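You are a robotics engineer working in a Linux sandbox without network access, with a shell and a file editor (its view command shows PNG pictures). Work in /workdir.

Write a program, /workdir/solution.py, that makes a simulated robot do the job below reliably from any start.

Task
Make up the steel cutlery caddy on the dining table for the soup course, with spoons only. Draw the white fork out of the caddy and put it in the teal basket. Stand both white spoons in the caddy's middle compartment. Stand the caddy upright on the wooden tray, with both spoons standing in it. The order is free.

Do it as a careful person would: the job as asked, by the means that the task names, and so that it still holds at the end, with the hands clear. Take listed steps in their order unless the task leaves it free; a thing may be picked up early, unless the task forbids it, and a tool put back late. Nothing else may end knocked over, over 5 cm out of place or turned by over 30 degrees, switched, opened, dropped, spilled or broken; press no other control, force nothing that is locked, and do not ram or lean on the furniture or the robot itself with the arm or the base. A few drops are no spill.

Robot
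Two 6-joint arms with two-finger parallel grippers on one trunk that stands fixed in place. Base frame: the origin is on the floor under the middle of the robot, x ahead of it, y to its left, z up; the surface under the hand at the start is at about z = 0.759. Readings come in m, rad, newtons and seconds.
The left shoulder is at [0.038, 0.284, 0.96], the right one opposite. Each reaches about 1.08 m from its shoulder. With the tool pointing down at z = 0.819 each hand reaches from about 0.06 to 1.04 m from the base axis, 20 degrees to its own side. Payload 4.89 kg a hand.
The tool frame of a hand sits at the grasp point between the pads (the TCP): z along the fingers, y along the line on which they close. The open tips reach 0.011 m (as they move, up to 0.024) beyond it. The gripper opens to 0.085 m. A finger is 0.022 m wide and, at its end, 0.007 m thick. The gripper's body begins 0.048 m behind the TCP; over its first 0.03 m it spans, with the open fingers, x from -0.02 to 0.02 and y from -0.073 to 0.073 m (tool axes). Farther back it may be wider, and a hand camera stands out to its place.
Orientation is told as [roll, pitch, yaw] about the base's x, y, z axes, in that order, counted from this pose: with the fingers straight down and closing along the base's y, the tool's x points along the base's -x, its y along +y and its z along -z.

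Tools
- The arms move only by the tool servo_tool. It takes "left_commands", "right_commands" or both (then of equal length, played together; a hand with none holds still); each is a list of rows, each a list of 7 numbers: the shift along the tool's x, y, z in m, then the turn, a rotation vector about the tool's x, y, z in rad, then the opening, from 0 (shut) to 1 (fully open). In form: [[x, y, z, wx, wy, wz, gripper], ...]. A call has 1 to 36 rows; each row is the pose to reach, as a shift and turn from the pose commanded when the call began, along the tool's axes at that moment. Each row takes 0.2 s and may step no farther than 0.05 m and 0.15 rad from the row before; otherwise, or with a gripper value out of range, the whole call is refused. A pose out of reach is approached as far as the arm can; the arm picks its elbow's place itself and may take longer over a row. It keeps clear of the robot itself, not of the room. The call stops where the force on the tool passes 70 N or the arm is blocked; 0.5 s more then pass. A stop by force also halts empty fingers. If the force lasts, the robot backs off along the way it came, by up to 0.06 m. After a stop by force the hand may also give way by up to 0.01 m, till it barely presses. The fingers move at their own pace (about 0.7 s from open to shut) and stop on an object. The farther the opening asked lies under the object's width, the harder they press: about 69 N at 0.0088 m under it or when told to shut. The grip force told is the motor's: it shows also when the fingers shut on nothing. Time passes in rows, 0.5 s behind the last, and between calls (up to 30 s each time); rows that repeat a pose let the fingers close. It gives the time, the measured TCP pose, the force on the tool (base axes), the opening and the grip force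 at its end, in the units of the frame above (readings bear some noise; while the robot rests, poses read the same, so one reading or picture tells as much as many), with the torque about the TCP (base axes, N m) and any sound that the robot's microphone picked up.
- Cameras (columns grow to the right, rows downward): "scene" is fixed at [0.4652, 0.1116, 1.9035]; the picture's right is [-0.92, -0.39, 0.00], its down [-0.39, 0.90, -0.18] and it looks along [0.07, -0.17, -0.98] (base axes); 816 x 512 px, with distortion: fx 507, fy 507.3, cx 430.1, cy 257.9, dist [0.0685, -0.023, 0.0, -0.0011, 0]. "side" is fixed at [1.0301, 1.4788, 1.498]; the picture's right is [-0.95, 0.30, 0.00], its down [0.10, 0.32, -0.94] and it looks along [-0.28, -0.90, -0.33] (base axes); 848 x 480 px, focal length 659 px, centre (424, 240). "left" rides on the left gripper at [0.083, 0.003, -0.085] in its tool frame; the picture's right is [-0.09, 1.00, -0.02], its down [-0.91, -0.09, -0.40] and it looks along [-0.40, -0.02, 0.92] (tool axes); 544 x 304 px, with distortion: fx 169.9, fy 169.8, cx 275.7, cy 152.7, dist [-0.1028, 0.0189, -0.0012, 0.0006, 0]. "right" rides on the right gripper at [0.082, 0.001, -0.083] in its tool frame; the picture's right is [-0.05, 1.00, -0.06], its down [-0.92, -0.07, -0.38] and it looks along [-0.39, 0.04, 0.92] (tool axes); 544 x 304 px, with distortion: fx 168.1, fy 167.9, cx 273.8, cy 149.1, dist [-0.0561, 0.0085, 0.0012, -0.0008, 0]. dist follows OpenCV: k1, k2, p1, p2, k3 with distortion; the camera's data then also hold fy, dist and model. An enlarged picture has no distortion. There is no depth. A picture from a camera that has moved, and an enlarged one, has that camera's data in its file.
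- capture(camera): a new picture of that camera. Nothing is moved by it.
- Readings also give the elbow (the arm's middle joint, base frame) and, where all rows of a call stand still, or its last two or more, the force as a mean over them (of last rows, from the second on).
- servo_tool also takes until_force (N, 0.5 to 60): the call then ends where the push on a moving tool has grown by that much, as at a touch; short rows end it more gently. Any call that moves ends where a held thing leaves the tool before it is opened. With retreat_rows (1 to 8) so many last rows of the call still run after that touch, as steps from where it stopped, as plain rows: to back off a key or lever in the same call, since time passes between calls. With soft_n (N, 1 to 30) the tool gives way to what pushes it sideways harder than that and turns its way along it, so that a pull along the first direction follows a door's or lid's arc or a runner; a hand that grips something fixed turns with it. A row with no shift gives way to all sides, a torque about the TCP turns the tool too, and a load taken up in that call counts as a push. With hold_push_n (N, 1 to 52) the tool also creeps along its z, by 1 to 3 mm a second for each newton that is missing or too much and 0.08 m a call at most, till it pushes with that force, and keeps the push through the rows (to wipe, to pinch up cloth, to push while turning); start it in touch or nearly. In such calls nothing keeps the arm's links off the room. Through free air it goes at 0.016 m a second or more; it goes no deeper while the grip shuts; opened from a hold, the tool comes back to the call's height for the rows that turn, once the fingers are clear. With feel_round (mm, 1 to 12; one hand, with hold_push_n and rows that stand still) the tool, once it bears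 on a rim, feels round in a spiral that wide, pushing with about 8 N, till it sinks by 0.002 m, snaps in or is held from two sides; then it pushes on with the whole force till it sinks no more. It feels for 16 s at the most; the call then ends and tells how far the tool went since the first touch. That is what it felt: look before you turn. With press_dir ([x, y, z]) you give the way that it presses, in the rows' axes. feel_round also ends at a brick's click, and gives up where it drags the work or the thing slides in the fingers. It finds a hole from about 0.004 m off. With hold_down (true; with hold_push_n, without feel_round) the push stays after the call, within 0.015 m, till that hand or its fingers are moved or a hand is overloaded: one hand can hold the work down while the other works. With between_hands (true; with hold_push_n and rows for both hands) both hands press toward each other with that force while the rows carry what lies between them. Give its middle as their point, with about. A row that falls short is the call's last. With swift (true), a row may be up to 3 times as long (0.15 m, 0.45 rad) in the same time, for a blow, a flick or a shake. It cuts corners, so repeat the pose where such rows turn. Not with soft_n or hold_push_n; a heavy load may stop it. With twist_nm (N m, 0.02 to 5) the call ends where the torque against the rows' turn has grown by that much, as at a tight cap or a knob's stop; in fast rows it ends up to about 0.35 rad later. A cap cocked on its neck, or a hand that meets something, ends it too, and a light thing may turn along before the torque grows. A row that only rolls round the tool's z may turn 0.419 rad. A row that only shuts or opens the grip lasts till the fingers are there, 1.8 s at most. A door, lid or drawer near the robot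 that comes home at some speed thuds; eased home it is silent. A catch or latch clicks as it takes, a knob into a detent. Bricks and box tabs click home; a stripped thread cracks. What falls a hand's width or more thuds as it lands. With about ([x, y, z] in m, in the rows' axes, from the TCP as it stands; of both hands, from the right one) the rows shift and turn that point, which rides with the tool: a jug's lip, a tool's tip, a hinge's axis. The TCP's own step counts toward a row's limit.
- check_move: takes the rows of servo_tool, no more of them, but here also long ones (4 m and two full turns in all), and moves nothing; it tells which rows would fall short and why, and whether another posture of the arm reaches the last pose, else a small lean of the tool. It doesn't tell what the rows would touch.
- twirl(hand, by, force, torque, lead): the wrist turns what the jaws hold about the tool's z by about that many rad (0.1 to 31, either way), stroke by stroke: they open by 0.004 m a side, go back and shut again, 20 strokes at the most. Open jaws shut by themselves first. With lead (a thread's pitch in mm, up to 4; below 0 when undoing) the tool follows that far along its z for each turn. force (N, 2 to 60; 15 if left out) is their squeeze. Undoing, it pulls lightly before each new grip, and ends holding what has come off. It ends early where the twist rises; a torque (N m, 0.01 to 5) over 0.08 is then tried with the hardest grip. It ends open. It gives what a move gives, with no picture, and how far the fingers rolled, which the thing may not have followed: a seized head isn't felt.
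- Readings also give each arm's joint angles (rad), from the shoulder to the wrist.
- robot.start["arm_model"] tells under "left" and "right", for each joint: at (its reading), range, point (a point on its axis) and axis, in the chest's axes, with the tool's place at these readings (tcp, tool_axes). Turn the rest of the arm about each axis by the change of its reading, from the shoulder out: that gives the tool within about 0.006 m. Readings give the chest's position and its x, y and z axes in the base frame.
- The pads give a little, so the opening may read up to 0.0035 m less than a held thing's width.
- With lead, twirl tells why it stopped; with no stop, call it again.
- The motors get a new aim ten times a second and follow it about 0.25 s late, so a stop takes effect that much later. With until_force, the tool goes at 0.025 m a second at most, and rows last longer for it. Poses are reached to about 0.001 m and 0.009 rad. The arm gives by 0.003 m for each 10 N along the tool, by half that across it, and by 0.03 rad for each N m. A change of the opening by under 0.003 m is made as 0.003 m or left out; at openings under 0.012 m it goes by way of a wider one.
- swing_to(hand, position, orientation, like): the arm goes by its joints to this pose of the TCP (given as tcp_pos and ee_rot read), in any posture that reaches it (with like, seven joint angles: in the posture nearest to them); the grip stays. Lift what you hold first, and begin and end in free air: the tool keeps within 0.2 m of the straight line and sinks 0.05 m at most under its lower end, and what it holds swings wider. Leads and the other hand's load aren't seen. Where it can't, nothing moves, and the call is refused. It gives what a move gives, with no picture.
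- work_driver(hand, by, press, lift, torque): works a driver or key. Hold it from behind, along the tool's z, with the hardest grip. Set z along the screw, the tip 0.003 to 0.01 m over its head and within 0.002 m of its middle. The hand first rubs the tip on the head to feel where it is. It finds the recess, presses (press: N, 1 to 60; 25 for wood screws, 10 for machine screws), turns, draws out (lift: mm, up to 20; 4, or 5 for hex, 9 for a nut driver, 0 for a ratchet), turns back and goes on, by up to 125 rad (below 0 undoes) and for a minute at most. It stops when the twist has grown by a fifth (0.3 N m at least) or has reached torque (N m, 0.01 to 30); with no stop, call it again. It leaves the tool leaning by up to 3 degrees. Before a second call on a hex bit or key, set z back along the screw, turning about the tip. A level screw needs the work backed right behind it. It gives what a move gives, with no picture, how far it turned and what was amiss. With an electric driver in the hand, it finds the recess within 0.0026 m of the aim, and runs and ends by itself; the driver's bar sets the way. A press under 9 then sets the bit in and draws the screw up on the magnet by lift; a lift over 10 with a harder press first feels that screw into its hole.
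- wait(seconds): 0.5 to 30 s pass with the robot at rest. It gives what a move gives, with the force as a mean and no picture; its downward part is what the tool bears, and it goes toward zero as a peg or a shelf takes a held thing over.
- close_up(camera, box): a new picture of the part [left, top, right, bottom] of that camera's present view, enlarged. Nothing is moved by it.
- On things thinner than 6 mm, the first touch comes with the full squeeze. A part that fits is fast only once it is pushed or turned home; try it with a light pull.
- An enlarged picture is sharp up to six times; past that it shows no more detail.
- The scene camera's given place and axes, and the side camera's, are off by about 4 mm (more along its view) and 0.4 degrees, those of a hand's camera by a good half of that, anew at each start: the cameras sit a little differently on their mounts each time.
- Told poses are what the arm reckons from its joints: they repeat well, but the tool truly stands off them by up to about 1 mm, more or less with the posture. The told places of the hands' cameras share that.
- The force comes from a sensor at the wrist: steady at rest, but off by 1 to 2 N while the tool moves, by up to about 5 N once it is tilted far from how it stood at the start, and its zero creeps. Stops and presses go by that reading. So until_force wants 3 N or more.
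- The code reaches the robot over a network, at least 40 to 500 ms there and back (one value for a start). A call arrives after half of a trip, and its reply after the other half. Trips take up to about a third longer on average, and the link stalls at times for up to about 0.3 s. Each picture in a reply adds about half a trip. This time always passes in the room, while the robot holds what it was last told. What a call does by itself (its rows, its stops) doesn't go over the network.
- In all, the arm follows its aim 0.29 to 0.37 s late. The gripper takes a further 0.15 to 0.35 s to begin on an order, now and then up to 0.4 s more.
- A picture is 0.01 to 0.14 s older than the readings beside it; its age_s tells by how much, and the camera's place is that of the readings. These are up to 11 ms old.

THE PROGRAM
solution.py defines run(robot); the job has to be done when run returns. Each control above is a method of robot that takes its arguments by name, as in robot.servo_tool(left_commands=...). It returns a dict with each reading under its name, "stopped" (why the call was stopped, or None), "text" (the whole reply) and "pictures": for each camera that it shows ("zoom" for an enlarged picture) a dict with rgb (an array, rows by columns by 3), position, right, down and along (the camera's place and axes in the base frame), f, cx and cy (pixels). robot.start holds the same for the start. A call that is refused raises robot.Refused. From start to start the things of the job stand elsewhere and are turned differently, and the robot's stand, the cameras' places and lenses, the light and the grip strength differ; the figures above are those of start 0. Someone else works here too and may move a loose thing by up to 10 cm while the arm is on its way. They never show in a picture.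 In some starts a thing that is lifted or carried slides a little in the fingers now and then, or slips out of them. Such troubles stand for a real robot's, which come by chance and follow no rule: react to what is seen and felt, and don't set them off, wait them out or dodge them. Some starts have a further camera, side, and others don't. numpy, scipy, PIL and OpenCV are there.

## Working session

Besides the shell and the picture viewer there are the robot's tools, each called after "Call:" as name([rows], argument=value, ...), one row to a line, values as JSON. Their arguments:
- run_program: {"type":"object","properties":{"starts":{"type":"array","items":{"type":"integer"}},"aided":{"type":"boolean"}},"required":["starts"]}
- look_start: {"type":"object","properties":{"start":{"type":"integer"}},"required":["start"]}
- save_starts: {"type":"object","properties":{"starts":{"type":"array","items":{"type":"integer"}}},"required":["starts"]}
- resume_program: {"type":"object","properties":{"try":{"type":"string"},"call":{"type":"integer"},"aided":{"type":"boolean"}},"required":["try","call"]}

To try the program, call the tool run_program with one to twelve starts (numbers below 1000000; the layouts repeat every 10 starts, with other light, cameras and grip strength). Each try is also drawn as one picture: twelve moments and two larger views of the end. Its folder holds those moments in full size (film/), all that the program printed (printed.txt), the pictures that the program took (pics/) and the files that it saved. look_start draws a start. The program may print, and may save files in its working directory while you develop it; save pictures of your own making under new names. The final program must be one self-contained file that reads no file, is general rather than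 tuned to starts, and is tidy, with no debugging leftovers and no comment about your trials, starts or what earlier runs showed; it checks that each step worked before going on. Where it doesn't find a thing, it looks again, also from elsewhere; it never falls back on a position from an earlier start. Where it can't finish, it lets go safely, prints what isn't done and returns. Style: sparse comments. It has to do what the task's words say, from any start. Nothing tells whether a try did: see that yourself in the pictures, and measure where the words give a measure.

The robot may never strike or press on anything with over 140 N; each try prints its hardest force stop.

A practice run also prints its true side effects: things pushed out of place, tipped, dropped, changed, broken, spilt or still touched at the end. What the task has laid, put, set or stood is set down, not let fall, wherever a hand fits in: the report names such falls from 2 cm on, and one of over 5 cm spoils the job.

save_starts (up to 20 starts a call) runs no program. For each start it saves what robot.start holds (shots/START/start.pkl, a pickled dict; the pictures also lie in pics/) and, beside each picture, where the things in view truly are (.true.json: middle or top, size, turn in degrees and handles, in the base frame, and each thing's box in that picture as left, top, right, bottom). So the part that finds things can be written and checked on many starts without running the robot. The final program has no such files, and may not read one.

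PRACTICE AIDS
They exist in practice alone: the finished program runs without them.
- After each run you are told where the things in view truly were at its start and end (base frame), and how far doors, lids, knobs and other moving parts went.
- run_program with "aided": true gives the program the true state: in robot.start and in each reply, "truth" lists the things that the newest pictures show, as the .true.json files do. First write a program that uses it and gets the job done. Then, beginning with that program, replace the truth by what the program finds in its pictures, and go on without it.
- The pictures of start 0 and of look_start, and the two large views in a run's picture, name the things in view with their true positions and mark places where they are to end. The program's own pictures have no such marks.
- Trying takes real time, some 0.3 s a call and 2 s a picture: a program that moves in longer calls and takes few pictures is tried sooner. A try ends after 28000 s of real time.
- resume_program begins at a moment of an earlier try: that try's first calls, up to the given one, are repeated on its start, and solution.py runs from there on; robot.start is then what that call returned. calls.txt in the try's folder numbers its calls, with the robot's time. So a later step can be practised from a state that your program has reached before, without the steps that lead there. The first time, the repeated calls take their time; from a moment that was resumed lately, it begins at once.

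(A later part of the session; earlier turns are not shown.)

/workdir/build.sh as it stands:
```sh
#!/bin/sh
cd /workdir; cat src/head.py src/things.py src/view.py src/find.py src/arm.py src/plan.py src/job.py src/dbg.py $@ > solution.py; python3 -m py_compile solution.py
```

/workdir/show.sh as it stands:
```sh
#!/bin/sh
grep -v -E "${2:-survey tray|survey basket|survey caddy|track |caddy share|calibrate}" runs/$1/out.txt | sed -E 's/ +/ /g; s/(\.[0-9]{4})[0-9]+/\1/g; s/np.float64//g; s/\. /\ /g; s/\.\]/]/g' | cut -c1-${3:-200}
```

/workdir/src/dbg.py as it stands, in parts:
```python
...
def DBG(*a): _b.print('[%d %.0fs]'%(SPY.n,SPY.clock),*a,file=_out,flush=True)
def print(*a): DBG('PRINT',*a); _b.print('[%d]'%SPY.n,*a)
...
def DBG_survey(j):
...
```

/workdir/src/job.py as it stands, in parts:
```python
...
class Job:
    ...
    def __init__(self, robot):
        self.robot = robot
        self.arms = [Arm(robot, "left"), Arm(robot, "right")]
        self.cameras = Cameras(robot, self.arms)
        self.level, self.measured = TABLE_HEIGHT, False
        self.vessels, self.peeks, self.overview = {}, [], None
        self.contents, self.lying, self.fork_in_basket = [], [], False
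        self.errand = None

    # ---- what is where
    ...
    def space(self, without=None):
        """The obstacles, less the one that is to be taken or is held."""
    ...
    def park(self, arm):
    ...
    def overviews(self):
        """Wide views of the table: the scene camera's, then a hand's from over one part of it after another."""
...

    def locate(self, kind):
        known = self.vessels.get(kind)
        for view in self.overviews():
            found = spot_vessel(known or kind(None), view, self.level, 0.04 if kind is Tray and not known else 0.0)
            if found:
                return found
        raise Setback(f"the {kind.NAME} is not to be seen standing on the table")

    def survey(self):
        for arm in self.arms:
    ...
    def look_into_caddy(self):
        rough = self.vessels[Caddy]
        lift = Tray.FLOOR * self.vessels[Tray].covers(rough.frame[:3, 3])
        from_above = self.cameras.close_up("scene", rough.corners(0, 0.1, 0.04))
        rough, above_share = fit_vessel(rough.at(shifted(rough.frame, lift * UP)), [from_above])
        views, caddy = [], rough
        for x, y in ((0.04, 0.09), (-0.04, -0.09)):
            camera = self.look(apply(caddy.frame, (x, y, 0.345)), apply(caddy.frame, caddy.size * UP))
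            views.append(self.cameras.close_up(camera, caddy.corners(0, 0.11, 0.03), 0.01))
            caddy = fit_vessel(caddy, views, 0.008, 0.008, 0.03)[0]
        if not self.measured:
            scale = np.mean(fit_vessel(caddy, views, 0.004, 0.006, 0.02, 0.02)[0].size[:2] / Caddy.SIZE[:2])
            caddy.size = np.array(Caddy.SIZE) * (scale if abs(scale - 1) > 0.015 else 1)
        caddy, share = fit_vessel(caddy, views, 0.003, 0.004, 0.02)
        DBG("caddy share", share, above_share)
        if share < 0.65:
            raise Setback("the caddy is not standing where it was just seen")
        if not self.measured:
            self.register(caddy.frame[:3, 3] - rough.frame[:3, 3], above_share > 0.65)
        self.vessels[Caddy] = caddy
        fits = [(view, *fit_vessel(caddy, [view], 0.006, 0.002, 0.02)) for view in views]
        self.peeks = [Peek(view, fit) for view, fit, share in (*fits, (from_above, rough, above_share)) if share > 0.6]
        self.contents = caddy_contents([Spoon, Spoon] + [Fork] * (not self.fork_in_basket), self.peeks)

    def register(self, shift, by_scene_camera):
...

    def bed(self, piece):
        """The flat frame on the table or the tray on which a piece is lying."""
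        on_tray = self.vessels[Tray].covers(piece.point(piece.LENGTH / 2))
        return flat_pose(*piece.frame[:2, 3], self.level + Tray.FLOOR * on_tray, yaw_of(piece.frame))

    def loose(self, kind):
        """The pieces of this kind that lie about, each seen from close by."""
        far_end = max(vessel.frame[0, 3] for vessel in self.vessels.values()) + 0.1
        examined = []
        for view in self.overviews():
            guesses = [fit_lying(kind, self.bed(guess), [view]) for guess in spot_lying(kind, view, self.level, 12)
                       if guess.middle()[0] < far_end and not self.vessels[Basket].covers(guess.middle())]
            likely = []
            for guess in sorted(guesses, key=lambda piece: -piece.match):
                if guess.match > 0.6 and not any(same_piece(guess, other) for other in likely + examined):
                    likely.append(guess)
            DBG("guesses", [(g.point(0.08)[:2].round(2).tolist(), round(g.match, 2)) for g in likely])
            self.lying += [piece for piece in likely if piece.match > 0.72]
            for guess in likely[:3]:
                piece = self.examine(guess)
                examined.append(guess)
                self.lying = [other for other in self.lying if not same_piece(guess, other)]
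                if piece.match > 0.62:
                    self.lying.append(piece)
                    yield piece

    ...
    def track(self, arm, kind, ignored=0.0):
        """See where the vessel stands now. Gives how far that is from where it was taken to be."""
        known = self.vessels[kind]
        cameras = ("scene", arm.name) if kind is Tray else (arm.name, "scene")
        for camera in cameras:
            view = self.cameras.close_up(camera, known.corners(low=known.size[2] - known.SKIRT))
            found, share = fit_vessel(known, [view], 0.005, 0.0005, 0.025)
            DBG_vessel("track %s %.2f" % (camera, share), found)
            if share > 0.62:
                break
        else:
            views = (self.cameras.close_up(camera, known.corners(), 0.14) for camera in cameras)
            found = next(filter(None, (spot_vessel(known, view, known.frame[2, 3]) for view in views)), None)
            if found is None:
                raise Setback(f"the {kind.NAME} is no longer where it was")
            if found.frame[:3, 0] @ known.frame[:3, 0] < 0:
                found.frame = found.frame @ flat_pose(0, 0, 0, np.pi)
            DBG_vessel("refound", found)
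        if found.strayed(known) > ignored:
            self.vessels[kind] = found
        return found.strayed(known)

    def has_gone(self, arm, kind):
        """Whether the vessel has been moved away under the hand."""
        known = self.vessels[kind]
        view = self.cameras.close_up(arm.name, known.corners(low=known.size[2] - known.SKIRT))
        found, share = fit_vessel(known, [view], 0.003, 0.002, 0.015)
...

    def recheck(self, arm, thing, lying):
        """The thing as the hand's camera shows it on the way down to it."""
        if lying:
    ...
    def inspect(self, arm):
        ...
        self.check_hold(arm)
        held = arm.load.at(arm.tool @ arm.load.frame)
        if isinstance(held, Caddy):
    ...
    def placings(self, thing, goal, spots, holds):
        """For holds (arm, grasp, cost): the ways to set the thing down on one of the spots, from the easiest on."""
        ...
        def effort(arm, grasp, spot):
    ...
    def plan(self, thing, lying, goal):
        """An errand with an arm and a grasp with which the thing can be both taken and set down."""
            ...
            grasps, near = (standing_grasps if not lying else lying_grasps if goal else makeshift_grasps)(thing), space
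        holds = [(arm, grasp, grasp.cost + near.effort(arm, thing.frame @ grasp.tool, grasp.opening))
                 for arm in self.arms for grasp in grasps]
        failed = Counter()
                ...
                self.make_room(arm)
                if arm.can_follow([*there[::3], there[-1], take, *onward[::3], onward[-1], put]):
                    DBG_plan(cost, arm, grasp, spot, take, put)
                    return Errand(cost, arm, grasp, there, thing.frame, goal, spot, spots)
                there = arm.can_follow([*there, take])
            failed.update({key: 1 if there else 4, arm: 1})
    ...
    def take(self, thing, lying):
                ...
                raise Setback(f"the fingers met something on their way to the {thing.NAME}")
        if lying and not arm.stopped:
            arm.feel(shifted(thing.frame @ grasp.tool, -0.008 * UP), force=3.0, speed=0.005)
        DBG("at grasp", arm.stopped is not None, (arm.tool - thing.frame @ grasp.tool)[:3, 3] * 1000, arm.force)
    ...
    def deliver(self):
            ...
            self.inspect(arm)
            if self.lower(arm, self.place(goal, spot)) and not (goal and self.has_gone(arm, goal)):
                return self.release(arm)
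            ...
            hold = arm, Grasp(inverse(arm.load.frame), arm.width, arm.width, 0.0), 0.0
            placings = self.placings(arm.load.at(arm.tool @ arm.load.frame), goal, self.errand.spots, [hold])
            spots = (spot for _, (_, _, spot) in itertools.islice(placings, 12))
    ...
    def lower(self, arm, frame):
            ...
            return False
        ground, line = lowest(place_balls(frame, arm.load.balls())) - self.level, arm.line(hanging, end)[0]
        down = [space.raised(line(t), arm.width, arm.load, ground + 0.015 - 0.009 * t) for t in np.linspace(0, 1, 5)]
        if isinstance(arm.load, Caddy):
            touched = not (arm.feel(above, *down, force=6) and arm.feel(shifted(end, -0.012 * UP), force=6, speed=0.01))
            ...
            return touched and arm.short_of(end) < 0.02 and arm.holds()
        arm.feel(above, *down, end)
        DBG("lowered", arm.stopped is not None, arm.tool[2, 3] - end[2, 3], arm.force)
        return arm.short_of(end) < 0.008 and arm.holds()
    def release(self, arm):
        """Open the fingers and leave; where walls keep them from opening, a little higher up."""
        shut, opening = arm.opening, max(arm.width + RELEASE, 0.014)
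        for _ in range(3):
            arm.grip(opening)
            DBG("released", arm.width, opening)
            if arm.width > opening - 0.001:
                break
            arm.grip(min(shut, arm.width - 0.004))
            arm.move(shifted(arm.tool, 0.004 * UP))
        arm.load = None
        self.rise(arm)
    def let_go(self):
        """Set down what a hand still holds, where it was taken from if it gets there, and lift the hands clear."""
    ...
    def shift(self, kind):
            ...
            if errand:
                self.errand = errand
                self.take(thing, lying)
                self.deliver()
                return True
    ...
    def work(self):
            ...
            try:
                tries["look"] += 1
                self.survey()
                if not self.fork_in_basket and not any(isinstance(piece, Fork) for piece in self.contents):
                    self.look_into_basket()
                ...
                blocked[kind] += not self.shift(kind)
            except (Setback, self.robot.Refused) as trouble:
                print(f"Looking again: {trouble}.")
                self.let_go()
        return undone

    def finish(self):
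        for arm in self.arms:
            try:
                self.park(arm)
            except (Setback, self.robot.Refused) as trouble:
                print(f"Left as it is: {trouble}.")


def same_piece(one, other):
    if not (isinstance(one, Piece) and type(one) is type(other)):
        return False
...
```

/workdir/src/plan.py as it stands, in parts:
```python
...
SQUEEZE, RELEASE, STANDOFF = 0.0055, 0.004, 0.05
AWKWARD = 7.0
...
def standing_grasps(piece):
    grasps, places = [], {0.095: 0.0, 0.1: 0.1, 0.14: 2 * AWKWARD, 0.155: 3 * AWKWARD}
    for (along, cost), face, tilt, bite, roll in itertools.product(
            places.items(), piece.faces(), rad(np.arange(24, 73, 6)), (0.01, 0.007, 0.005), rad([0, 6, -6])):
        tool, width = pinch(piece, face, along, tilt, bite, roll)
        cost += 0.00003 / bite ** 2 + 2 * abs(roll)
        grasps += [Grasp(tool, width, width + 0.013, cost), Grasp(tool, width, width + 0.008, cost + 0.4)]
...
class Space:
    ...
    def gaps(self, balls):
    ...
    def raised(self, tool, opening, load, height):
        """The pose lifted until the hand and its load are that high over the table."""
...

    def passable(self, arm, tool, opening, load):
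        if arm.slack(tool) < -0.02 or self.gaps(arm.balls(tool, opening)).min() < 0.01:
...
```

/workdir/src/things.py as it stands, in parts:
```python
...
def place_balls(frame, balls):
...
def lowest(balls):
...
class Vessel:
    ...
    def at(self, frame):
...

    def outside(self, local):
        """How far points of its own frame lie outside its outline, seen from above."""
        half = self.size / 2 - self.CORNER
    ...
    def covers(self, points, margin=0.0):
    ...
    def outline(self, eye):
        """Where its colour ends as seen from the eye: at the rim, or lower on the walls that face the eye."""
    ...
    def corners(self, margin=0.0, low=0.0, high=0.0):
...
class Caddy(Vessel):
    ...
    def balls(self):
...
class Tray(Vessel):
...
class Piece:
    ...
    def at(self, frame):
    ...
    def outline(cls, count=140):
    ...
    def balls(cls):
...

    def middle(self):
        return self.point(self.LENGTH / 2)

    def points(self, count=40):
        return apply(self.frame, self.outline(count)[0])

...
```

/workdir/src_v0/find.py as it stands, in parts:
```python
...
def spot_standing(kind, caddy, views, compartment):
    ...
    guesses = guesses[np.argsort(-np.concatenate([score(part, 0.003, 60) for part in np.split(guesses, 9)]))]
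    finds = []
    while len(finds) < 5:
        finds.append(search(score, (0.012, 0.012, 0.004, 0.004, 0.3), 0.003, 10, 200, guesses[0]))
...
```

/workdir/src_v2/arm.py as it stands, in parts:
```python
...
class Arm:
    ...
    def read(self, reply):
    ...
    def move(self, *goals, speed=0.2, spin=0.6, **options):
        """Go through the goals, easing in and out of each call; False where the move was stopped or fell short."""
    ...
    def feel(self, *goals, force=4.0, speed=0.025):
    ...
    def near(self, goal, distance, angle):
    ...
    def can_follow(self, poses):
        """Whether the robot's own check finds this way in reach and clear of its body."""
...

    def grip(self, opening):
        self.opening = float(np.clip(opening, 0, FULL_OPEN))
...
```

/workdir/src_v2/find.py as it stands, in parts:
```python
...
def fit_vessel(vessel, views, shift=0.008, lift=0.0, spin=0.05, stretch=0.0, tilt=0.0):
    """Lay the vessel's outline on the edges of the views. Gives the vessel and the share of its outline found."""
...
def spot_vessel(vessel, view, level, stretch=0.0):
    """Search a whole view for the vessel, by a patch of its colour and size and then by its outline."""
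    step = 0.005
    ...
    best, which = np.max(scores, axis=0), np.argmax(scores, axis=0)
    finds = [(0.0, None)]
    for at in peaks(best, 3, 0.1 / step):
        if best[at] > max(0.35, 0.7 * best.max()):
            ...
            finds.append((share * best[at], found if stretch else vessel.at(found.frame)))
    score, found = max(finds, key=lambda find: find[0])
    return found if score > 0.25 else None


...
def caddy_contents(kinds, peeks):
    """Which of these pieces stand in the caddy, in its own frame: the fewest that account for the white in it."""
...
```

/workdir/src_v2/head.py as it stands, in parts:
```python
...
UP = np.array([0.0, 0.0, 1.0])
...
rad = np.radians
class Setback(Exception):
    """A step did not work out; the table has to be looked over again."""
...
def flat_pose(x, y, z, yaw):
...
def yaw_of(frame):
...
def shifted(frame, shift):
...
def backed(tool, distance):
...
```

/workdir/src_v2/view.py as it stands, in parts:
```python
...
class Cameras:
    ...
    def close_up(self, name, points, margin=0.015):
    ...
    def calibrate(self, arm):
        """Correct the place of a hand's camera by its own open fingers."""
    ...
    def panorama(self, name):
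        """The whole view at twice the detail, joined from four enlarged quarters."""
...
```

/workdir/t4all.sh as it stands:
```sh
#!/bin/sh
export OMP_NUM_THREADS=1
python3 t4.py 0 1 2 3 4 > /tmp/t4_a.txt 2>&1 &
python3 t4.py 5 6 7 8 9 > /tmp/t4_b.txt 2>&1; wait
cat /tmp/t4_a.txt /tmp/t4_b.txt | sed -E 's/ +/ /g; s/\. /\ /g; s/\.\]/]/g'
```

```bash
cd /workdir && python3 - <<'EOF'
p='src/plan.py'; s=open(p).read()
s=s.replace('''    grasps, places = [], {0.095: 0.0, 0.1: 0.1, 0.14: 2 * AWKWARD, 0.155: 3 * AWKWARD}
''','''    grasps, places = [], {0.095: 0.0, 0.1: 0.1, 0.14: 4.0, 0.153: 5.0}
''').replace("(0.01, 0.007, 0.005), rad([0, 6, -6])):","(0.01, 0.007, 0.005), rad([0, 6, -6, 14, -14])):").replace("cost += 0.00003 / bite ** 2 + 2 * abs(roll)","cost += 0.00003 / bite ** 2 + 20 * roll ** 2")
s=s.replace('''    def passable(self, arm, tool, opening, load):''','''    def descent(self, arm, hanging, end):
        """Poses that bring the load straight down, and into its lie as low over the ground as the hand has room for."""
        line, ground = arm.line(hanging, end)[0], lowest(place_balls(end @ arm.load.frame, arm.load.balls())) - self.level
        for over in (0.015, 0.03, 0.06):
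            down = [self.raised(line(t), arm.width, arm.load, ground + over - 0.009 * t) for t in np.linspace(0, 1, 9)]
            if all(self.gaps(arm.balls(tool, arm.width)).min() > 0.002 for tool in down[:-1]):
                break
        return down

    def passable(self, arm, tool, opening, load):''')
open(p,'w').write(s)

p='src/find.py'; s=open(p).read()
s=s.replace('''    """Search a whole view for the vessel, by a patch of its colour and size and then by its outline."""''','''    """The likely places of the vessel in a whole view, by a patch of its colour and size and then by its outline."""''')
s=s.replace("    finds = [(0.0, None)]\n","    finds = []\n").replace('''    score, found = max(finds, key=lambda find: find[0])
    return found if score > 0.25 else None
''','''    return [found for score, found in sorted(finds, key=lambda find: -find[0]) if score > 0.25]
''')
open(p,'w').write(s)

p='src/job.py'; s=open(p).read()
a=s.index('    def locate(self'); b=s.index('        views, caddy = [], rough')
s=s[:a]+'''    def sightings(self, kind):
        """Where the vessel seems to stand: first where it was left, if it shows there."""
        known = self.vessels.get(kind)
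        if known:
            found, share = fit_vessel(known, [self.overview], 0.006, 0.0, 0.04)
            if share > 0.7:
                yield found
        for view in self.overviews():
            yield from spot_vessel(known or kind(None), view, self.level, 0.04 if kind is Tray and not known else 0.0)

    def survey(self):
        for arm in self.arms:
            self.cameras.calibrate(arm)
            self.park(arm)
        self.overview = self.cameras.panorama("scene")
        self.contents, self.lying = [], []
        for kind in (Tray, Basket, Caddy):
            for self.vessels[kind] in itertools.islice(self.sightings(kind), 4):
                if kind is not Caddy or self.look_into_caddy():
                    break
            else:
                raise Setback(f"the {kind.NAME} is not to be seen standing on the table")
        DBG_survey(self)

    def look_into_caddy(self):
        """Measure the caddy's place from close by and see what stands in it. False if it is not there."""
        rough = self.vessels[Caddy].at(self.bed(self.vessels[Caddy]))
        from_above = self.cameras.close_up("scene", rough.corners(0, 0.1, 0.04))
        rough, above_share = fit_vessel(rough, [from_above])
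'''+s[b:]
s=s.replace('''        if share < 0.65:
            raise Setback("the caddy is not standing where it was just seen")
''','''        if share < (0.5 if above_share > 0.75 else 0.65):
            return False
''')
s=s.replace('''for view, fit, share in (*fits, (from_above, rough, above_share)) if share > 0.6]
        self.contents = caddy_contents([Spoon, Spoon] + [Fork] * (not self.fork_in_basket), self.peeks)
''','''for view, fit, share in (*fits, (from_above, rough, above_share)) if share > 0.55]
        self.contents = caddy_contents([Spoon, Spoon] + [Fork] * (not self.fork_in_basket), self.peeks)
        return True
''')
a=s.index('    def bed(self'); b=s.index('    def loose(self')
s=s[:a]+'''    def bed(self, thing):
        """The flat frame on the table or the tray on which a thing rests."""
        on_tray = self.vessels[Tray].covers(thing.middle())
        return flat_pose(*thing.frame[:2, 3], self.level + Tray.FLOOR * on_tray, yaw_of(thing.frame))

'''+s[b:]
s=s.replace("found = next(filter(None, (spot_vessel(known, view, known.frame[2, 3]) for view in views)), None)","found = next((find for view in views for find in spot_vessel(known, view, known.frame[2, 3])), None)")
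a=s.index('    def has_gone(self'); b=s.index('    def recheck(self')
s=s[:a]+'''    def has_gone(self, kind):
        """Whether the vessel shows somewhere else now than under the hand."""
        known = self.vessels[kind]
        view = self.cameras.close_up("scene", known.corners(), 0.12)
        elsewhere = [fit_vessel(found, [view])[1] for found in spot_vessel(known, view, known.frame[2, 3])
                     if 0.025 < np.linalg.norm(found.middle() - known.middle()) < 0.15]
        DBG("gone?", elsewhere, fit_vessel(known, [view])[1])
        return max(elsewhere, default=0) > max(0.7, fit_vessel(known, [view])[1] + 0.2)

'''+s[b:]
s=s.replace("self.has_gone(arm, goal)","self.has_gone(goal)")
s=s.replace('''        ground, line = lowest(place_balls(frame, arm.load.balls())) - self.level, arm.line(hanging, end)[0]
        down = [space.raised(line(t), arm.width, arm.load, ground + 0.015 - 0.009 * t) for t in np.linspace(0, 1, 5)]
''','''        down = space.descent(arm, hanging, end)
''')
s=s.replace("        arm.feel(above, *down, end)\n","        arm.feel(above, *down, shifted(end, -0.0025 * UP))\n")
s=s.replace('''        if lying and not arm.stopped:
            arm.feel(''','''        if lying and not arm.stopped and lowest(arm.balls(goal, grasp.width)) < self.bed(thing)[2, 3] + 0.0015:
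            arm.feel(''')
s=s.replace('''        shut, opening = arm.opening, max(arm.width + RELEASE, 0.014)
        for _ in range(3):
            arm.grip(opening)
            DBG("released", arm.width, opening)
            if arm.width > opening - 0.001:
                break
            arm.grip(min(shut, arm.width - 0.004))
            arm.move(shifted(arm.tool, 0.004 * UP))
''','''        shut, held = arm.opening, arm.width
        for last in (False, False, True):
            arm.grip(max(held + RELEASE, 0.014))
            DBG("released", arm.width, arm.opening, arm.force)
            if last or arm.width > held + 0.002:
                break
            arm.grip(shut)
            arm.move(shifted(arm.tool, 0.004 * UP))
''')
s=s.replace("if arm.can_follow([*there[::3], there[-1], take, *onward[::3], onward[-1], put]):","approach = [*there[::3], there[-1], backed(take, STANDOFF), take]\n                if arm.can_follow([*approach, *onward[::3], onward[-1], put]):")
s=s.replace("there = arm.can_follow([*there, take])","there = arm.can_follow(approach)")
open(p,'w').write(s)

p='src/things.py'; s=open(p).read()
s=s.replace('''    def outside(self, local):
        """How far''','''    def middle(self):
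        return self.frame[:3, 3]

    def outside(self, local):
        """How far''')
open(p,'w').write(s)
EOF
grep -h "PRINT" runs/015_*/out.txt runs/013_*/out.txt runs/010_*/out.txt | sed -E 's/^\[[^]]*\] //' | sort | uniq -c | sort -rn
```

```text
     17 PRINT Looking again: no spoon was found that a hand can take.
     15 PRINT Done.
     10 PRINT Looking again: the spoon has slipped out of the fingers.
      9 PRINT Looking again: the fork has slipped out of the fingers.
      5 PRINT Looking again: the fingers did not close on the spoon as they should.
      5 PRINT Looking again: no caddy was found that a hand can take.
      3 PRINT Not done: the two spoons do not stand in the middle compartment.
      3 PRINT No fork is found that a hand can take now.
      3 PRINT Looking again: the spoon has been moved.
      2 PRINT Looking again: the caddy is not standing where it was just seen.
      1 PRINT Not done: the fork is not in the basket.
      1 PRINT Not done: the caddy does not stand on the tray.
      1 PRINT Looking again: the left arm did not get through: stopped in row 14 (left hand): the held thing left the tool; the commanded pose is now the measured one.
      1 PRINT Looking again: the fingers met something on their way to the spoon.
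      1 PRINT Looking again: the caddy has slipped out of the fingers.
```

```bash
cd /workdir && python3 - <<'EOF'
p='src/job.py'; s=open(p).read()
s=s.replace('''        for kind in (Tray, Basket, Caddy):
            for self.vessels[kind] in itertools.islice(self.sightings(kind), 4):
                if kind is not Caddy or self.look_into_caddy():
                    break
            else:
                raise Setback(f"the {kind.NAME} is not to be seen standing on the table")
        DBG_survey(self)
''','''        for kind in (Tray, Basket, Caddy):
            self.locate(kind)
        DBG_survey(self)
''').replace('''    def survey(self):
''','''    def locate(self, kind):
        for sighting in itertools.islice(self.sightings(kind), 4):
            self.vessels[kind] = sighting
            if kind is not Caddy or self.look_into_caddy():
                return
        raise Setback(f"the {kind.NAME} is not to be seen standing on the table")

    def survey(self):
''')
s=s.replace('''            arm.move(shifted(arm.tool, 0.004 * UP))
        arm.load = None
''','''            arm.move(shifted(arm.tool, 0.004 * UP))
        if isinstance(arm.load, Caddy):
            self.vessels[Caddy] = arm.load.at(self.bed(arm.held()))
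        arm.load = None
''')
s=s.replace("held = arm.load.at(arm.tool @ arm.load.frame)","held = arm.held()").replace("self.placings(arm.load.at(arm.tool @ arm.load.frame), goal,","self.placings(arm.held(), goal,")
s=s.replace("        self.errand = None\n","        self.errand, self.fumbles = None, 0\n")
s=s.replace('''        holds = [(arm, grasp, grasp.cost + near.effort(arm, thing.frame @ grasp.tool, grasp.opening))
''','''        caution = 1 + self.fumbles ** 2
        holds = [(arm, grasp, caution * (grasp.cost + near.effort(arm, thing.frame @ grasp.tool, grasp.opening)))
''')
s=s.replace('''                self.errand = errand
                self.take(thing, lying)
''','''                self.errand, self.fumbles = errand, self.fumbles + 1
                self.take(thing, lying)
                self.fumbles = 0
''')
s=s.replace('''                tries["look"] += 1
                self.survey()''','''                tries["look"] += 1
                self.let_go()
                self.survey()''')
s=s.replace('''            except (Setback, self.robot.Refused) as trouble:
                print(f"Looking again: {trouble}.")
                self.let_go()
''','''            except Exception as trouble:
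                print(f"Looking again: {trouble}.")
                DBG_trouble(trouble)
''')
a=s.index('    def finish(self'); b=s.index('def same_piece')
s=s[:a]+'''    def finish(self):
        try:
            self.let_go()
            for arm in self.arms:
                self.park(arm)
        except (Setback, self.robot.Refused) as trouble:
            print(f"The arms stay where they are: {trouble}.")


'''+s[b:]
open(p,'w').write(s)
p='src/arm.py'; s=open(p).read()
s=s.replace('''    def grip(self, opening):''','''    def held(self):
        return self.load.at(self.tool @ self.load.frame)

    def grip(self, opening):''')
open(p,'w').write(s)
open('src/dbg.py','a').write('''def DBG_trouble(t):
    import traceback
    if not isinstance(t,Setback): DBG('EXC',traceback.format_exc())
''')
EOF
./build.sh && ./t4all.sh | grep -E "FAIL|Error|s$|yaw -?(34|146)"
```

```text
plan 3.75 right pad [92 1 16] tilt 42 roll -6 open 0.022 lean 25 -> 33 slack 0.79 0.43 spot [91 47 5] yaw -146 elev 14 face 1
12s
plan 2.86 right pad [90 1 14] tilt 42 roll -6 open 0.018 lean 27 -> 33 slack 0.61 0.89 spot [-91 -47 5] yaw 34 elev 14 face 1
6s
plan 2.60 right pad [92 1 15] tilt 36 roll -6 open 0.022 lean 33 -> 31 slack 1.06 0.29 spot [-91 44 4] yaw -34 elev 11 face 1
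6s
plan 2.87 left pad [92 1 15] tilt 36 roll -6 open 0.018 lean 31 -> 31 slack 1.02 0.92 spot [-91 -43 5] yaw 34 elev 11 face 1
7s
plan 2.87 right pad [92 1 15] tilt 36 roll -6 open 0.022 lean 33 -> 31 slack 0.67 0.48 spot [91 43 5] yaw -146 elev 11 face 1
11s
plan 2.69 right pad [92 1 15] tilt 36 roll -6 open 0.022 lean 33 -> 31 slack 0.69 0.85 spot [-91 44 4] yaw -34 elev 11 face 1
10s
plan 4.33 right pad [92 -1 16] tilt 42 roll 6 open 0.018 lean 25 -> 33 slack 0.80 0.59 spot [-91 -48 4] yaw 34 elev 14 face 1
7s
plan 2.62 right pad [92 1 15] tilt 36 roll -6 open 0.022 lean 33 -> 31 slack 1.05 0.84 spot [-91 -43 5] yaw 34 elev 11 face 1
13s
plan 2.64 left pad [92 1 15] tilt 36 roll -6 open 0.018 lean 33 -> 31 slack 0.54 0.81 spot [-91 -43 5] yaw 34 elev 11 face 1
11s
plan 2.85 right pad [90 1 14] tilt 42 roll -6 open 0.018 lean 27 -> 33 slack 0.85 0.95 spot [-91 48 4] yaw -34 elev 14 face 1
11s
```

Call:
run_program(starts=[100,101,102,103,104,105,106,107,38,109], aided=true)

```text
start 100: the program ran to its end; ended at 651 s after 388 calls; force stops 0; side effects: none; picture: runs/016_start100/film.png
truly, at the start (base frame, m): plastic fork middle [0.586, -0.031, 0.847], turned -11.0 degrees; slotted basket middle [0.442, -0.295, 0.817], turned 130.0 degrees; plastic spoon middle [0.293, -0.051, 0.765], turned -99.0 degrees; middle caddy compartment top [0.596, 0.03, 0.769], turned -116.0 degrees; plastic spoon middle [0.419, 0.171, 0.765], turned -139.0 degrees; cutlery caddy middle [0.596, 0.03, 0.822], turned -116.0 degrees; tray top [0.861, 0.034, 0.768], turned 89.0 degrees
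truly, at the end (base frame, m): plastic fork middle [0.451, -0.306, 0.767], turned -23.0 degrees; slotted basket middle [0.442, -0.295, 0.817], turned 130.0 degrees; plastic spoon middle [0.334, -0.208, 0.765], turned -112.0 degrees; middle caddy compartment top [0.863, 0.033, 0.777], turned -91.0 degrees; plastic spoon middle [0.866, 0.026, 0.849], turned -78.0 degrees; cutlery caddy middle [0.863, 0.033, 0.83], turned -91.0 degrees; tray top [0.861, 0.034, 0.768], turned 89.0 degrees
[35] Looking again: the fork has slipped out of the fingers.
[94] Looking again: the fingers met something on their way to the spoon.
[144] Looking again: the spoon has slipped out of the fingers.
[213] Looking again: the fingers did not close on the spoon as they should.
[244] Looking again: the fingers did not close on the spoon as they should.
[275] Looking again: the fingers did not close on the spoon as they should.
[306] Looking again: the fingers did not close on the spoon as they should.
[337] Looking again: the fingers did not close on the spoon as they should.
[388] Not done: the two spoons do not stand in the middle compartment.

start 101: the program ran to its end; ended at 587 s after 296 calls; force stops 0; side effects: none; picture: runs/016_start101/film.png
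truly, at the start (base frame, m): plastic fork middle [0.849, -0.08, 0.848], turned -43.0 degrees; slotted basket middle [0.925, -0.308, 0.817], turned -144.0 degrees; plastic spoon middle [0.522, -0.045, 0.765], turned 142.0 degrees; middle caddy compartment top [0.874, -0.023, 0.769], turned -134.0 degrees; plastic spoon middle [0.701, 0.097, 0.765], turned 136.0 degrees; cutlery caddy middle [0.874, -0.023, 0.822], turned -134.0 degrees; tray top [1.022, 0.229, 0.769], turned -51.0 degrees
truly, at the end (base frame, m): plastic fork middle [0.946, -0.291, 0.77], turned -111.0 degrees; slotted basket middle [0.924, -0.305, 0.817], turned -143.0 degrees; plastic spoon middle [1.02, 0.242, 0.849], turned 68.0 degrees; middle caddy compartment top [1.022, 0.229, 0.779], turned -141.0 degrees; plastic spoon middle [1.041, 0.217, 0.85], turned 37.0 degrees; cutlery caddy middle [1.022, 0.229, 0.832], turned -141.0 degrees; tray top [1.022, 0.229, 0.769], turned -51.0 degrees
[157] Looking again: the right arm did not get through: stopped in row 5 (right hand): the held thing left the tool; the commanded pose is now the measured one.
[296] Done.

start 102: the program ran to its end; ended at 333 s after 167 calls; force stops 0; side effects: none; picture: runs/016_start102/film.png
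truly, at the start (base frame, m): plastic fork middle [0.81, -0.191, 0.851], turned 70.0 degrees; slotted basket middle [0.331, -0.214, 0.82], turned 85.0 degrees; plastic spoon middle [0.551, -0.154, 0.768], turned 89.0 degrees; middle caddy compartment top [0.748, -0.19, 0.772], turned -21.0 degrees; plastic spoon middle [0.495, 0.061, 0.768], turned -133.0 degrees; cutlery caddy middle [0.748, -0.19, 0.825], turned -21.0 degrees; tray top [1.022, -0.074, 0.771], turned -90.0 degrees
truly, at the end (base frame, m): plastic fork middle [0.325, -0.236, 0.772], turned 53.0 degrees; slotted basket middle [0.329, -0.215, 0.82], turned 84.0 degrees; plastic spoon middle [1.012, -0.094, 0.852], turned 180.0 degrees; middle caddy compartment top [1.019, -0.112, 0.78], turned -1.0 degrees; plastic spoon middle [1.026, -0.112, 0.852], turned 10.0 degrees; cutlery caddy middle [1.019, -0.112, 0.833], turned -1.0 degrees; tray top [1.022, -0.074, 0.771], turned -90.0 degrees
[167] Done.

start 103: the program ran to its end; ended at 332 s after 193 calls; force stops 0; side effects: none; picture: runs/016_start103/film.png
truly, at the start (base frame, m): plastic fork middle [0.675, 0.169, 0.843], turned -98.0 degrees; slotted basket middle [0.488, -0.309, 0.813], turned 147.0 degrees; plastic spoon middle [0.564, -0.161, 0.761], turned 169.0 degrees; middle caddy compartment top [0.736, 0.176, 0.765], turned 170.0 degrees; plastic spoon middle [0.423, 0.044, 0.761], turned -115.0 degrees; cutlery caddy middle [0.736, 0.176, 0.818], turned 170.0 degrees; tray top [0.97, -0.19, 0.764], turned 171.0 degrees
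truly, at the end (base frame, m): plastic fork middle [0.507, -0.324, 0.766], turned 178.0 degrees; slotted basket middle [0.488, -0.309, 0.813], turned 147.0 degrees; plastic spoon middle [0.991, -0.191, 0.851], turned -8.0 degrees; middle caddy compartment top [0.968, -0.187, 0.774], turned 172.0 degrees; plastic spoon middle [0.956, -0.206, 0.845], turned -179.0 degrees; cutlery caddy middle [0.968, -0.187, 0.827], turned 172.0 degrees; tray top [0.97, -0.19, 0.764], turned 171.0 degrees
[193] Done.

start 104: the program ran to its end; ended at 359 s after 171 calls; force stops 0; side effects: none; picture: runs/016_start104/film.png
truly, at the start (base frame, m): plastic fork middle [0.709, -0.155, 0.851], turned 18.0 degrees; slotted basket middle [0.528, -0.293, 0.82], turned 104.0 degrees; plastic spoon middle [0.473, 0.044, 0.769], turned -81.0 degrees; middle caddy compartment top [0.671, -0.105, 0.772], turned -72.0 degrees; plastic spoon middle [0.333, 0.13, 0.769], turned 60.0 degrees; cutlery caddy middle [0.671, -0.105, 0.825], turned -72.0 degrees; tray top [0.939, -0.055, 0.772], turned -73.0 degrees
truly, at the end (base frame, m): plastic fork middle [0.534, -0.317, 0.773], turned 71.0 degrees; slotted basket middle [0.526, -0.295, 0.82], turned 104.0 degrees; plastic spoon middle [0.933, -0.049, 0.853], turned 171.0 degrees; middle caddy compartment top [0.94, -0.052, 0.781], turned 167.0 degrees; plastic spoon middle [0.951, -0.037, 0.853], turned -13.0 degrees; cutlery caddy middle [0.94, -0.052, 0.834], turned 167.0 degrees; tray top [0.939, -0.055, 0.772], turned -73.0 degrees
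[171] Done.

start 105: the program ran to its end; ended at 425 s after 231 calls; force stops 0; side effects: none; picture: runs/016_start105/film.png
truly, at the start (base frame, m): plastic fork middle [0.635, -0.277, 0.844], turned -53.0 degrees; slotted basket middle [0.559, -0.426, 0.813], turned 15.0 degrees; plastic spoon middle [0.658, 0.089, 0.761], turned -48.0 degrees; middle caddy compartment top [0.669, -0.225, 0.765], turned -143.0 degrees; plastic spoon middle [0.382, 0.142, 0.761], turned 69.0 degrees; cutlery caddy middle [0.669, -0.225, 0.818], turned -143.0 degrees; tray top [1.02, -0.283, 0.764], turned 84.0 degrees
truly, at the end (base frame, m): plastic fork middle [0.532, -0.441, 0.765], turned 47.0 degrees; slotted basket middle [0.556, -0.44, 0.813], turned 14.0 degrees; plastic spoon middle [1.007, -0.276, 0.84], turned -30.0 degrees; middle caddy compartment top [0.995, -0.28, 0.773], turned -126.0 degrees; plastic spoon middle [0.998, -0.279, 0.838], turned -67.0 degrees; cutlery caddy middle [0.995, -0.28, 0.826], turned -126.0 degrees; tray top [1.02, -0.283, 0.764], turned 84.0 degrees
[184] Looking again: the caddy has slipped out of the fingers.
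[231] Done.

start 106: the program ran to its end; ended at 361 s after 177 calls; force stops 0; side effects: none; picture: runs/016_start106/film.png
truly, at the start (base frame, m): plastic fork middle [0.733, -0.066, 0.855], turned 118.0 degrees; slotted basket middle [0.427, -0.164, 0.825], turned 80.0 degrees; plastic spoon middle [0.756, 0.093, 0.773], turned -149.0 degrees; middle caddy compartment top [0.692, -0.103, 0.777], turned 22.0 degrees; plastic spoon middle [0.495, 0.227, 0.773], turned 65.0 degrees; cutlery caddy middle [0.692, -0.103, 0.83], turned 22.0 degrees; tray top [1.029, 0.056, 0.777], turned -87.0 degrees
truly, at the end (base frame, m): plastic fork middle [0.424, -0.188, 0.778], turned 48.0 degrees; slotted basket middle [0.426, -0.165, 0.825], turned 80.0 degrees; plastic spoon middle [1.021, 0.107, 0.858], turned 123.0 degrees; middle caddy compartment top [1.008, 0.09, 0.787], turned -57.0 degrees; plastic spoon middle [1.015, 0.086, 0.858], turned -51.0 degrees; cutlery caddy middle [1.008, 0.09, 0.84], turned -57.0 degrees; tray top [1.029, 0.056, 0.777], turned -87.0 degrees
[177] Done.

start 107: the program ran to its end; ended at 501 s after 259 calls; force stops 0; side effects: none; picture: runs/016_start107/film.png
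truly, at the start (base frame, m): plastic fork middle [0.676, 0.077, 0.853], turned 85.0 degrees; slotted basket middle [0.468, -0.148, 0.822], turned 40.0 degrees; plastic spoon middle [0.567, 0.251, 0.77], turned -92.0 degrees; middle caddy compartment top [0.616, 0.062, 0.774], turned -5.0 degrees; plastic spoon middle [0.332, 0.205, 0.77], turned -86.0 degrees; cutlery caddy middle [0.616, 0.062, 0.827], turned -5.0 degrees; tray top [0.898, 0.152, 0.774], turned 100.0 degrees
truly, at the end (base frame, m): plastic fork middle [0.451, -0.165, 0.775], turned 73.0 degrees; slotted basket middle [0.467, -0.147, 0.822], turned 40.0 degrees; plastic spoon middle [0.901, 0.146, 0.855], turned -80.0 degrees; middle caddy compartment top [0.899, 0.153, 0.783], turned -80.0 degrees; plastic spoon middle [0.912, 0.179, 0.861], turned 105.0 degrees; cutlery caddy middle [0.899, 0.153, 0.836], turned -80.0 degrees; tray top [0.898, 0.152, 0.774], turned 100.0 degrees
[70] Looking again: the spoon has slipped out of the fingers.
[174] Looking again: the spoon has slipped out of the fingers.
[259] Done.

start 38: the program ran to its end; ended at 145 s after 122 calls; force stops 0; side effects: none; picture: runs/016_start38/film.png
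truly, at the start (base frame, m): plastic fork middle [0.559, -0.409, 0.855], turned -81.0 degrees; slotted basket middle [0.346, -0.232, 0.824], turned -132.0 degrees; plastic spoon middle [0.542, 0.011, 0.772], turned 14.0 degrees; middle caddy compartment top [0.613, -0.38, 0.776], turned -172.0 degrees; plastic spoon middle [0.339, -0.021, 0.772], turned -112.0 degrees; cutlery caddy middle [0.613, -0.38, 0.829], turned -172.0 degrees; tray top [0.907, -0.264, 0.775], turned 87.0 degrees
truly, at the end (base frame, m): plastic fork middle [0.333, -0.249, 0.776], turned 16.0 degrees; slotted basket middle [0.346, -0.227, 0.824], turned -133.0 degrees; plastic spoon middle [0.588, -0.037, 0.772], turned 16.0 degrees; middle caddy compartment top [0.613, -0.38, 0.776], turned -172.0 degrees; plastic spoon middle [0.339, -0.021, 0.772], turned -112.0 degrees; cutlery caddy middle [0.613, -0.38, 0.829], turned -172.0 degrees; tray top [0.907, -0.264, 0.775], turned 87.0 degrees; wooden tray middle [0.907, -0.264, 0.797], turned 87.0 degrees
[83] Looking again: the spoon has been moved.
[93] Looking again: the right arm finds no way back.
[103] Looking again: the right arm finds no way back.
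[113] Looking again: the right arm finds no way back.
[122] The arms stay where they are: the right arm finds no way back.
[122] Not done: the two spoons do not stand in the middle compartment; the caddy does not stand on the tray.

start 109: the program ran to its end; ended at 564 s after 316 calls; force stops 0; side effects: none; picture: runs/016_start109/film.png
truly, at the start (base frame, m): plastic fork middle [0.823, -0.189, 0.839], turned -47.0 degrees; slotted basket middle [0.637, -0.21, 0.808], turned -51.0 degrees; plastic spoon middle [0.406, 0.061, 0.756], turned -125.0 degrees; middle caddy compartment top [0.852, -0.134, 0.76], turned -138.0 degrees; plastic spoon middle [0.488, -0.047, 0.756], turned -34.0 degrees; cutlery caddy middle [0.852, -0.134, 0.813], turned -138.0 degrees; tray top [0.81, 0.302, 0.76], turned 8.0 degrees
truly, at the end (base frame, m): plastic fork middle [0.62, -0.225, 0.761], turned -69.0 degrees; slotted basket middle [0.637, -0.21, 0.808], turned -51.0 degrees; plastic spoon middle [0.782, 0.275, 0.835], turned -39.0 degrees; middle caddy compartment top [0.78, 0.273, 0.769], turned -172.0 degrees; plastic spoon middle [0.785, 0.297, 0.841], turned -11.0 degrees; cutlery caddy middle [0.78, 0.273, 0.822], turned -172.0 degrees; tray top [0.81, 0.302, 0.76], turned 8.0 degrees
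[29] Looking again: the fork has slipped out of the fingers.
[97] No fork is found that a hand can take now.
[187] Looking again: the spoon did not go down into its place.
[316] Done.
```

```bash
cd /workdir && ./show.sh 016_start100 "survey tray|survey basket|survey caddy|track |caddy share|calibrate|contents|standing" 190 | sed -n 1,75p
```

```text
[20 38s] plan 2.49 right pad [90 1 13] tilt 36 roll -6 open 0.018 lean 29 -> 31 slack 0.80 0.39 spot [91 43 5] yaw -146 elev 11 face 1
[23 43s] recheck fork m0.72 [ 0.608 -0.036 0.886] tilt 64 up 0.43 err head[-3 -1 -3] foot[-3 0 4] true tilt 67
[26 48s] recheck fork m0.71 [ 0.609 -0.036 0.887] tilt 64 up 0.42 err head[-2 -1 -3] foot[-2 -0 3] true tilt 67
[27 53s] at grasp False [-0.2829 0.4393 -0.7608] [ 0.1 1.9 -1.2]
[28 55s] gripped 0.0092 24.6 0.0095 [-0.2829 0.4393 -0.6608] [-0.18 2.2 -1.07]
[33 60s] in hand fork m0.71 [ 0.472 -0.292 1.017] tilt 64 up 0.43 err head[-1 -2 -4] foot[-1 -0 2] true tilt 67
[35 68s] servo_tool stopped in row 7 (right hand): the held thing left the tool; the commanded pose is now the measured one
[35 68s] lowered True 0.0711 [-0.3 0.9 -0.3]
[35 68s] PRINT Looking again: the fork has slipped out of the fingers.
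[55 94s] in basket [(0.87)]
[55 94s] guesses [([0.29, -0.05], (0.93)), ([0.42, 0.17], (0.93)), ([0.3, 0.5], (0.68)), ([0.35, 0.49], (0.6))]
[58 100s] examined spoon m0.86 [ 0.285 -0.102 0.769] tilt 0 up 1.00 err head[-0 0 -1] foot[-0 -2 -1] true tilt 0
[61 102s] examined spoon m0.84 [ 0.285 -0.101 0.768] tilt -0 up 1.00 err head[-1 -0 -1] foot[-1 -2 -0] true tilt 0
[64 108s] check_move left hand would fall short: row 10, 11, 12 (row 10: the arm would meet the other arm; short by 0.137 m and 0.0 rad; another posture of the arm reaches the last pose)
[65 108s] check_move left hand would fall short: row 10, 11 (row 10: the arm would meet the other arm; short by 0.137 m and 0.0 rad; no clear posture reaches the last pose from here; it does
[66 108s] check_move left hand would fall short: row 10, 11, 12 (row 10: the arm would meet the other arm; short by 0.099 m and 0.0 rad; another posture of the arm reaches the last pose)
[67 108s] check_move left hand would fall short: row 10, 11 (row 10: the arm would meet the other arm; short by 0.099 m and 0.0 rad; no clear posture reaches the last pose from here; it does
[68 108s] check_move left hand would fall short: row 10, 11, 12 (row 10: the arm would meet the other arm; short by 0.138 m and 0.0 rad; another posture of the arm reaches the last pose)
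[69 108s] check_move left hand would fall short: row 10, 11 (row 10: the arm would meet the other arm; short by 0.138 m and 0.0 rad; no clear posture reaches the last pose from here; it does
[70 108s] check_move left hand would fall short: row 10, 11, 12 (row 10: the arm would meet the other arm; short by 0.133 m and 0.0 rad; another posture of the arm reaches the last pose)
[71 108s] check_move left hand would fall short: row 10, 11 (row 10: the arm would meet the other arm; short by 0.133 m and 0.0 rad; no clear posture reaches the last pose from here; it does
[72 108s] check_move left hand would fall short: row 8, 9, 10, 11, 12 (row 8: the arm would meet the other arm; short by 0.006 m and 0.017 rad; another posture of the arm reaches the last po
[73 108s] check_move left hand would fall short: row 8, 9, 10, 11 (row 8: the arm would meet the other arm; short by 0.006 m and 0.017 rad; no clear posture reaches the last pose from here; 
[74 108s] check_move left hand would fall short: row 10, 11, 12 (row 10: the arm would meet the other arm; short by 0.1 m and 0.0 rad; another posture of the arm reaches the last pose)
[75 108s] check_move left hand would fall short: row 10, 11 (row 10: the arm would meet the other arm; short by 0.1 m and 0.0 rad; no clear posture reaches the last pose from here; it does w
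[76 108s] check_move left hand would fall short: row 8, 9, 10, 11, 12 (row 8: the arm would meet the other arm; short by 0.004 m and 0.017 rad; another posture of the arm reaches the last po
[77 108s] check_move left hand would fall short: row 8, 9, 10, 11 (row 8: the arm would meet the other arm; short by 0.004 m and 0.017 rad; no clear posture reaches the last pose from here; 
[78 108s] check_move left hand would fall short: row 10, 11, 12 (row 10: the arm would meet the other arm; short by 0.095 m and 0.0 rad; another posture of the arm reaches the last pose)
[79 108s] check_move left hand would fall short: row 10, 11 (row 10: the arm would meet the other arm; short by 0.095 m and 0.0 rad; no clear posture reaches the last pose from here; it does
[80 108s] check_move left hand would fall short: row 8, 9, 10, 11, 12 (row 8: the arm would meet the other arm; short by 0.004 m and 0.017 rad; another posture of the arm reaches the last po
[81 108s] check_move left hand would fall short: row 8, 9, 10, 11 (row 8: the arm would meet the other arm; short by 0.004 m and 0.017 rad; no clear posture reaches the last pose from here; 
[82 108s] check_move left hand would fall short: row 10, 11 (row 10: the arm would meet the other arm; short by 0.056 m and 0.0 rad; another posture of the arm reaches the last pose)
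[83 108s] check_move left hand would fall short: row 10, 11 (row 10: the arm would meet the other arm; short by 0.056 m and 0.0 rad; no clear posture reaches the last pose from here; it does
[84 108s] check_move left hand would fall short: row 10, 11, 12 (row 10: the arm would meet the other arm; short by 0.134 m and 0.0 rad; another posture of the arm reaches the last pose)
[85 108s] check_move left hand would fall short: row 10, 11 (row 10: the arm would meet the other arm; short by 0.134 m and 0.0 rad; no clear posture reaches the last pose from here; it does
[86 108s] check_move left hand would fall short: row 10, 11, 12 (row 10: the arm would meet the other arm; short by 0.164 m and 0.0 rad; another posture of the arm reaches the last pose)
[87 108s] check_move left hand would fall short: row 10, 11 (row 10: the arm would meet the other arm; short by 0.164 m and 0.0 rad; no clear posture reaches the last pose from here; it does
[88 108s] plan 2.52 left pad [90 0 15] tilt 36 roll 0 open 0.023 lean 36 -> 39 slack 0.92 0.96 spot [-4 0 10] yaw 180 elev 75 face 1
[91 119s] recheck spoon m0.88 [ 0.285 -0.102 0.768] tilt -1 up 1.00 err head[ 0 0 -1] foot[-0 -1 0] true tilt 0
[92 126s] servo_tool left hand out of reach, approached as far as the arm can: row 32 (row 32: the arm would meet the other arm; short by 0.003 m and 0.0 rad)
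[93 126s] recheck spoon m0.87 [ 0.285 -0.102 0.769] tilt -1 up 1.00 err head[-0 0 -0] foot[-0 -1 1] true tilt 0
[94 128s] servo_tool left hand out of reach, approached as far as the arm can: row 2 (row 2: the arm would meet the other arm; short by 0.004 m and 0.0 rad)
[94 128s] PRINT Looking again: the fingers met something on their way to the spoon.
[95 129s] servo_tool left hand out of reach, approached as far as the arm can: row 2 (row 2: the arm would meet the other arm; short by 0.007 m and 0.0 rad)
[110 149s] guesses [([0.29, -0.05], (0.93)), ([0.42, 0.17], (0.92)), ([0.29, 0.49], (0.65))]
[113 155s] examined spoon m0.90 [ 0.285 -0.102 0.769] tilt 0 up 1.00 err head[-0 0 -0] foot[-0 -1 -1] true tilt 0
[116 157s] examined spoon m0.90 [ 0.285 -0.102 0.769] tilt -0 up 1.00 err head[-0 0 -0] foot[-0 -1 -0] true tilt 0
[117 157s] check_move left hand would fall short: row 8, 9, 10 (row 8: the arm would meet the other arm; short by 0.097 m and 0.0 rad; another posture of the arm reaches the last pose)
[118 157s] check_move left hand would fall short: row 8, 9 (row 8: the arm would meet the other arm; short by 0.097 m and 0.0 rad; no clear posture reaches the last pose from here; it does w
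[119 157s] check_move left hand would fall short: row 8, 9, 10 (row 8: the arm would meet the other arm; short by 0.136 m and 0.0 rad; another posture of the arm reaches the last pose)
[120 157s] check_move left hand would fall short: row 8, 9 (row 8: the arm would meet the other arm; short by 0.136 m and 0.0 rad; no clear posture reaches the last pose from here; it does w
[121 157s] check_move left hand would fall short: row 8, 9, 10 (row 8: the arm would meet the other arm; short by 0.097 m and 0.0 rad; another posture of the arm reaches the last pose)
[122 157s] check_move left hand would fall short: row 8, 9 (row 8: the arm would meet the other arm; short by 0.097 m and 0.0 rad; no clear posture reaches the last pose from here; it does w
[123 157s] check_move left hand would fall short: row 8, 9, 10 (row 8: the arm would meet the other arm; short by 0.135 m and 0.0 rad; another posture of the arm reaches the last pose)
[124 157s] check_move left hand would fall short: row 8, 9 (row 8: the arm would meet the other arm; short by 0.135 m and 0.0 rad; no clear posture reaches the last pose from here; it does w
[125 157s] check_move left hand would fall short: row 8, 9, 10 (row 8: the arm would meet the other arm; short by 0.164 m and 0.017 rad; another posture of the arm reaches the last pose)
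[126 157s] check_move left hand would fall short: row 8, 9 (row 8: the arm would meet the other arm; short by 0.164 m and 0.017 rad; no clear posture reaches the last pose from here; it does
[127 157s] check_move left hand would fall short: row 8, 9 (row 8: the arm would meet the other arm; short by 0.053 m and 0.0 rad; another posture of the arm reaches the last pose)
[128 157s] check_move left hand would fall short: row 8, 9 (row 8: the arm would meet the other arm; short by 0.053 m and 0.0 rad; no clear posture reaches the last pose from here; it does w
[129 157s] check_move left hand would fall short: row 8, 9, 10 (row 8: the arm would meet the other arm; short by 0.093 m and 0.0 rad; another posture of the arm reaches the last pose)
[130 157s] check_move left hand would fall short: row 8, 9 (row 8: the arm would meet the other arm; short by 0.093 m and 0.0 rad; no clear posture reaches the last pose from here; it does w
[131 157s] check_move left hand would fall short: row 8, 9, 10 (row 8: the arm would meet the other arm; short by 0.131 m and 0.0 rad; another posture of the arm reaches the last pose)
[132 157s] check_move left hand would fall short: row 8, 9 (row 8: the arm would meet the other arm; short by 0.131 m and 0.0 rad; no clear posture reaches the last pose from here; it does w
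[133 157s] plan 2.94 left pad [90 0 15] tilt 36 roll 0 open 0.023 lean 36 -> 39 slack 0.92 0.96 spot [-4 0 10] yaw 180 elev 75 face 1
[137 171s] recheck spoon m0.89 [ 0.285 -0.102 0.769] tilt -0 up 1.00 err head[-0 0 -0] foot[-0 -1 1] true tilt 0
[139 179s] recheck spoon m0.88 [ 0.285 -0.102 0.77 ] tilt -1 up 1.00 err head[0 0 0] foot[ 0 -1 1] true tilt 0
[140 182s] at grasp False [-0.2976 -2.3474 3.9203] [ 0.5 0.9 -0.8]
[141 184s] gripped 0.0104 35.9 0.0096 [-0.4976 -2.4474 3.9203] [ 0.72 1.11 -0.45]
[144 189s] servo_tool heard: thud | stopped in row 4 (left hand): the held thing left the tool; the commanded pose is now the measured one
[144 189s] PRINT Looking again: the spoon has slipped out of the fingers.
[158 206s] guesses [([0.42, 0.17], (0.92)), ([0.33, -0.21], (0.83)), ([0.27, 0.49], (0.68)), ([0.36, 0.49], (0.61))]
[161 211s] examined spoon m0.90 [0.381 0.138 0.769] tilt 0 up 1.00 err head[-1 -1 -0] foot[-1 -1 -1] true tilt 0
[164 214s] examined spoon m0.90 [0.381 0.139 0.769] tilt -0 up 1.00 err head[-1 -1 -0] foot[-1 -0 0] true tilt 0
[165 214s] plan 1.99 left pad [90 0 16] tilt 54 roll 0 open 0.023 lean 54 -> 24 slack 0.26 0.97 spot [-4 0 10] yaw 180 elev 78 face 1
[169 227s] recheck spoon m0.88 [0.38 0.138 0.769] tilt -1 up 1.00 err head[-0 -1 -0] foot[-0 -1 1] true tilt 0
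```

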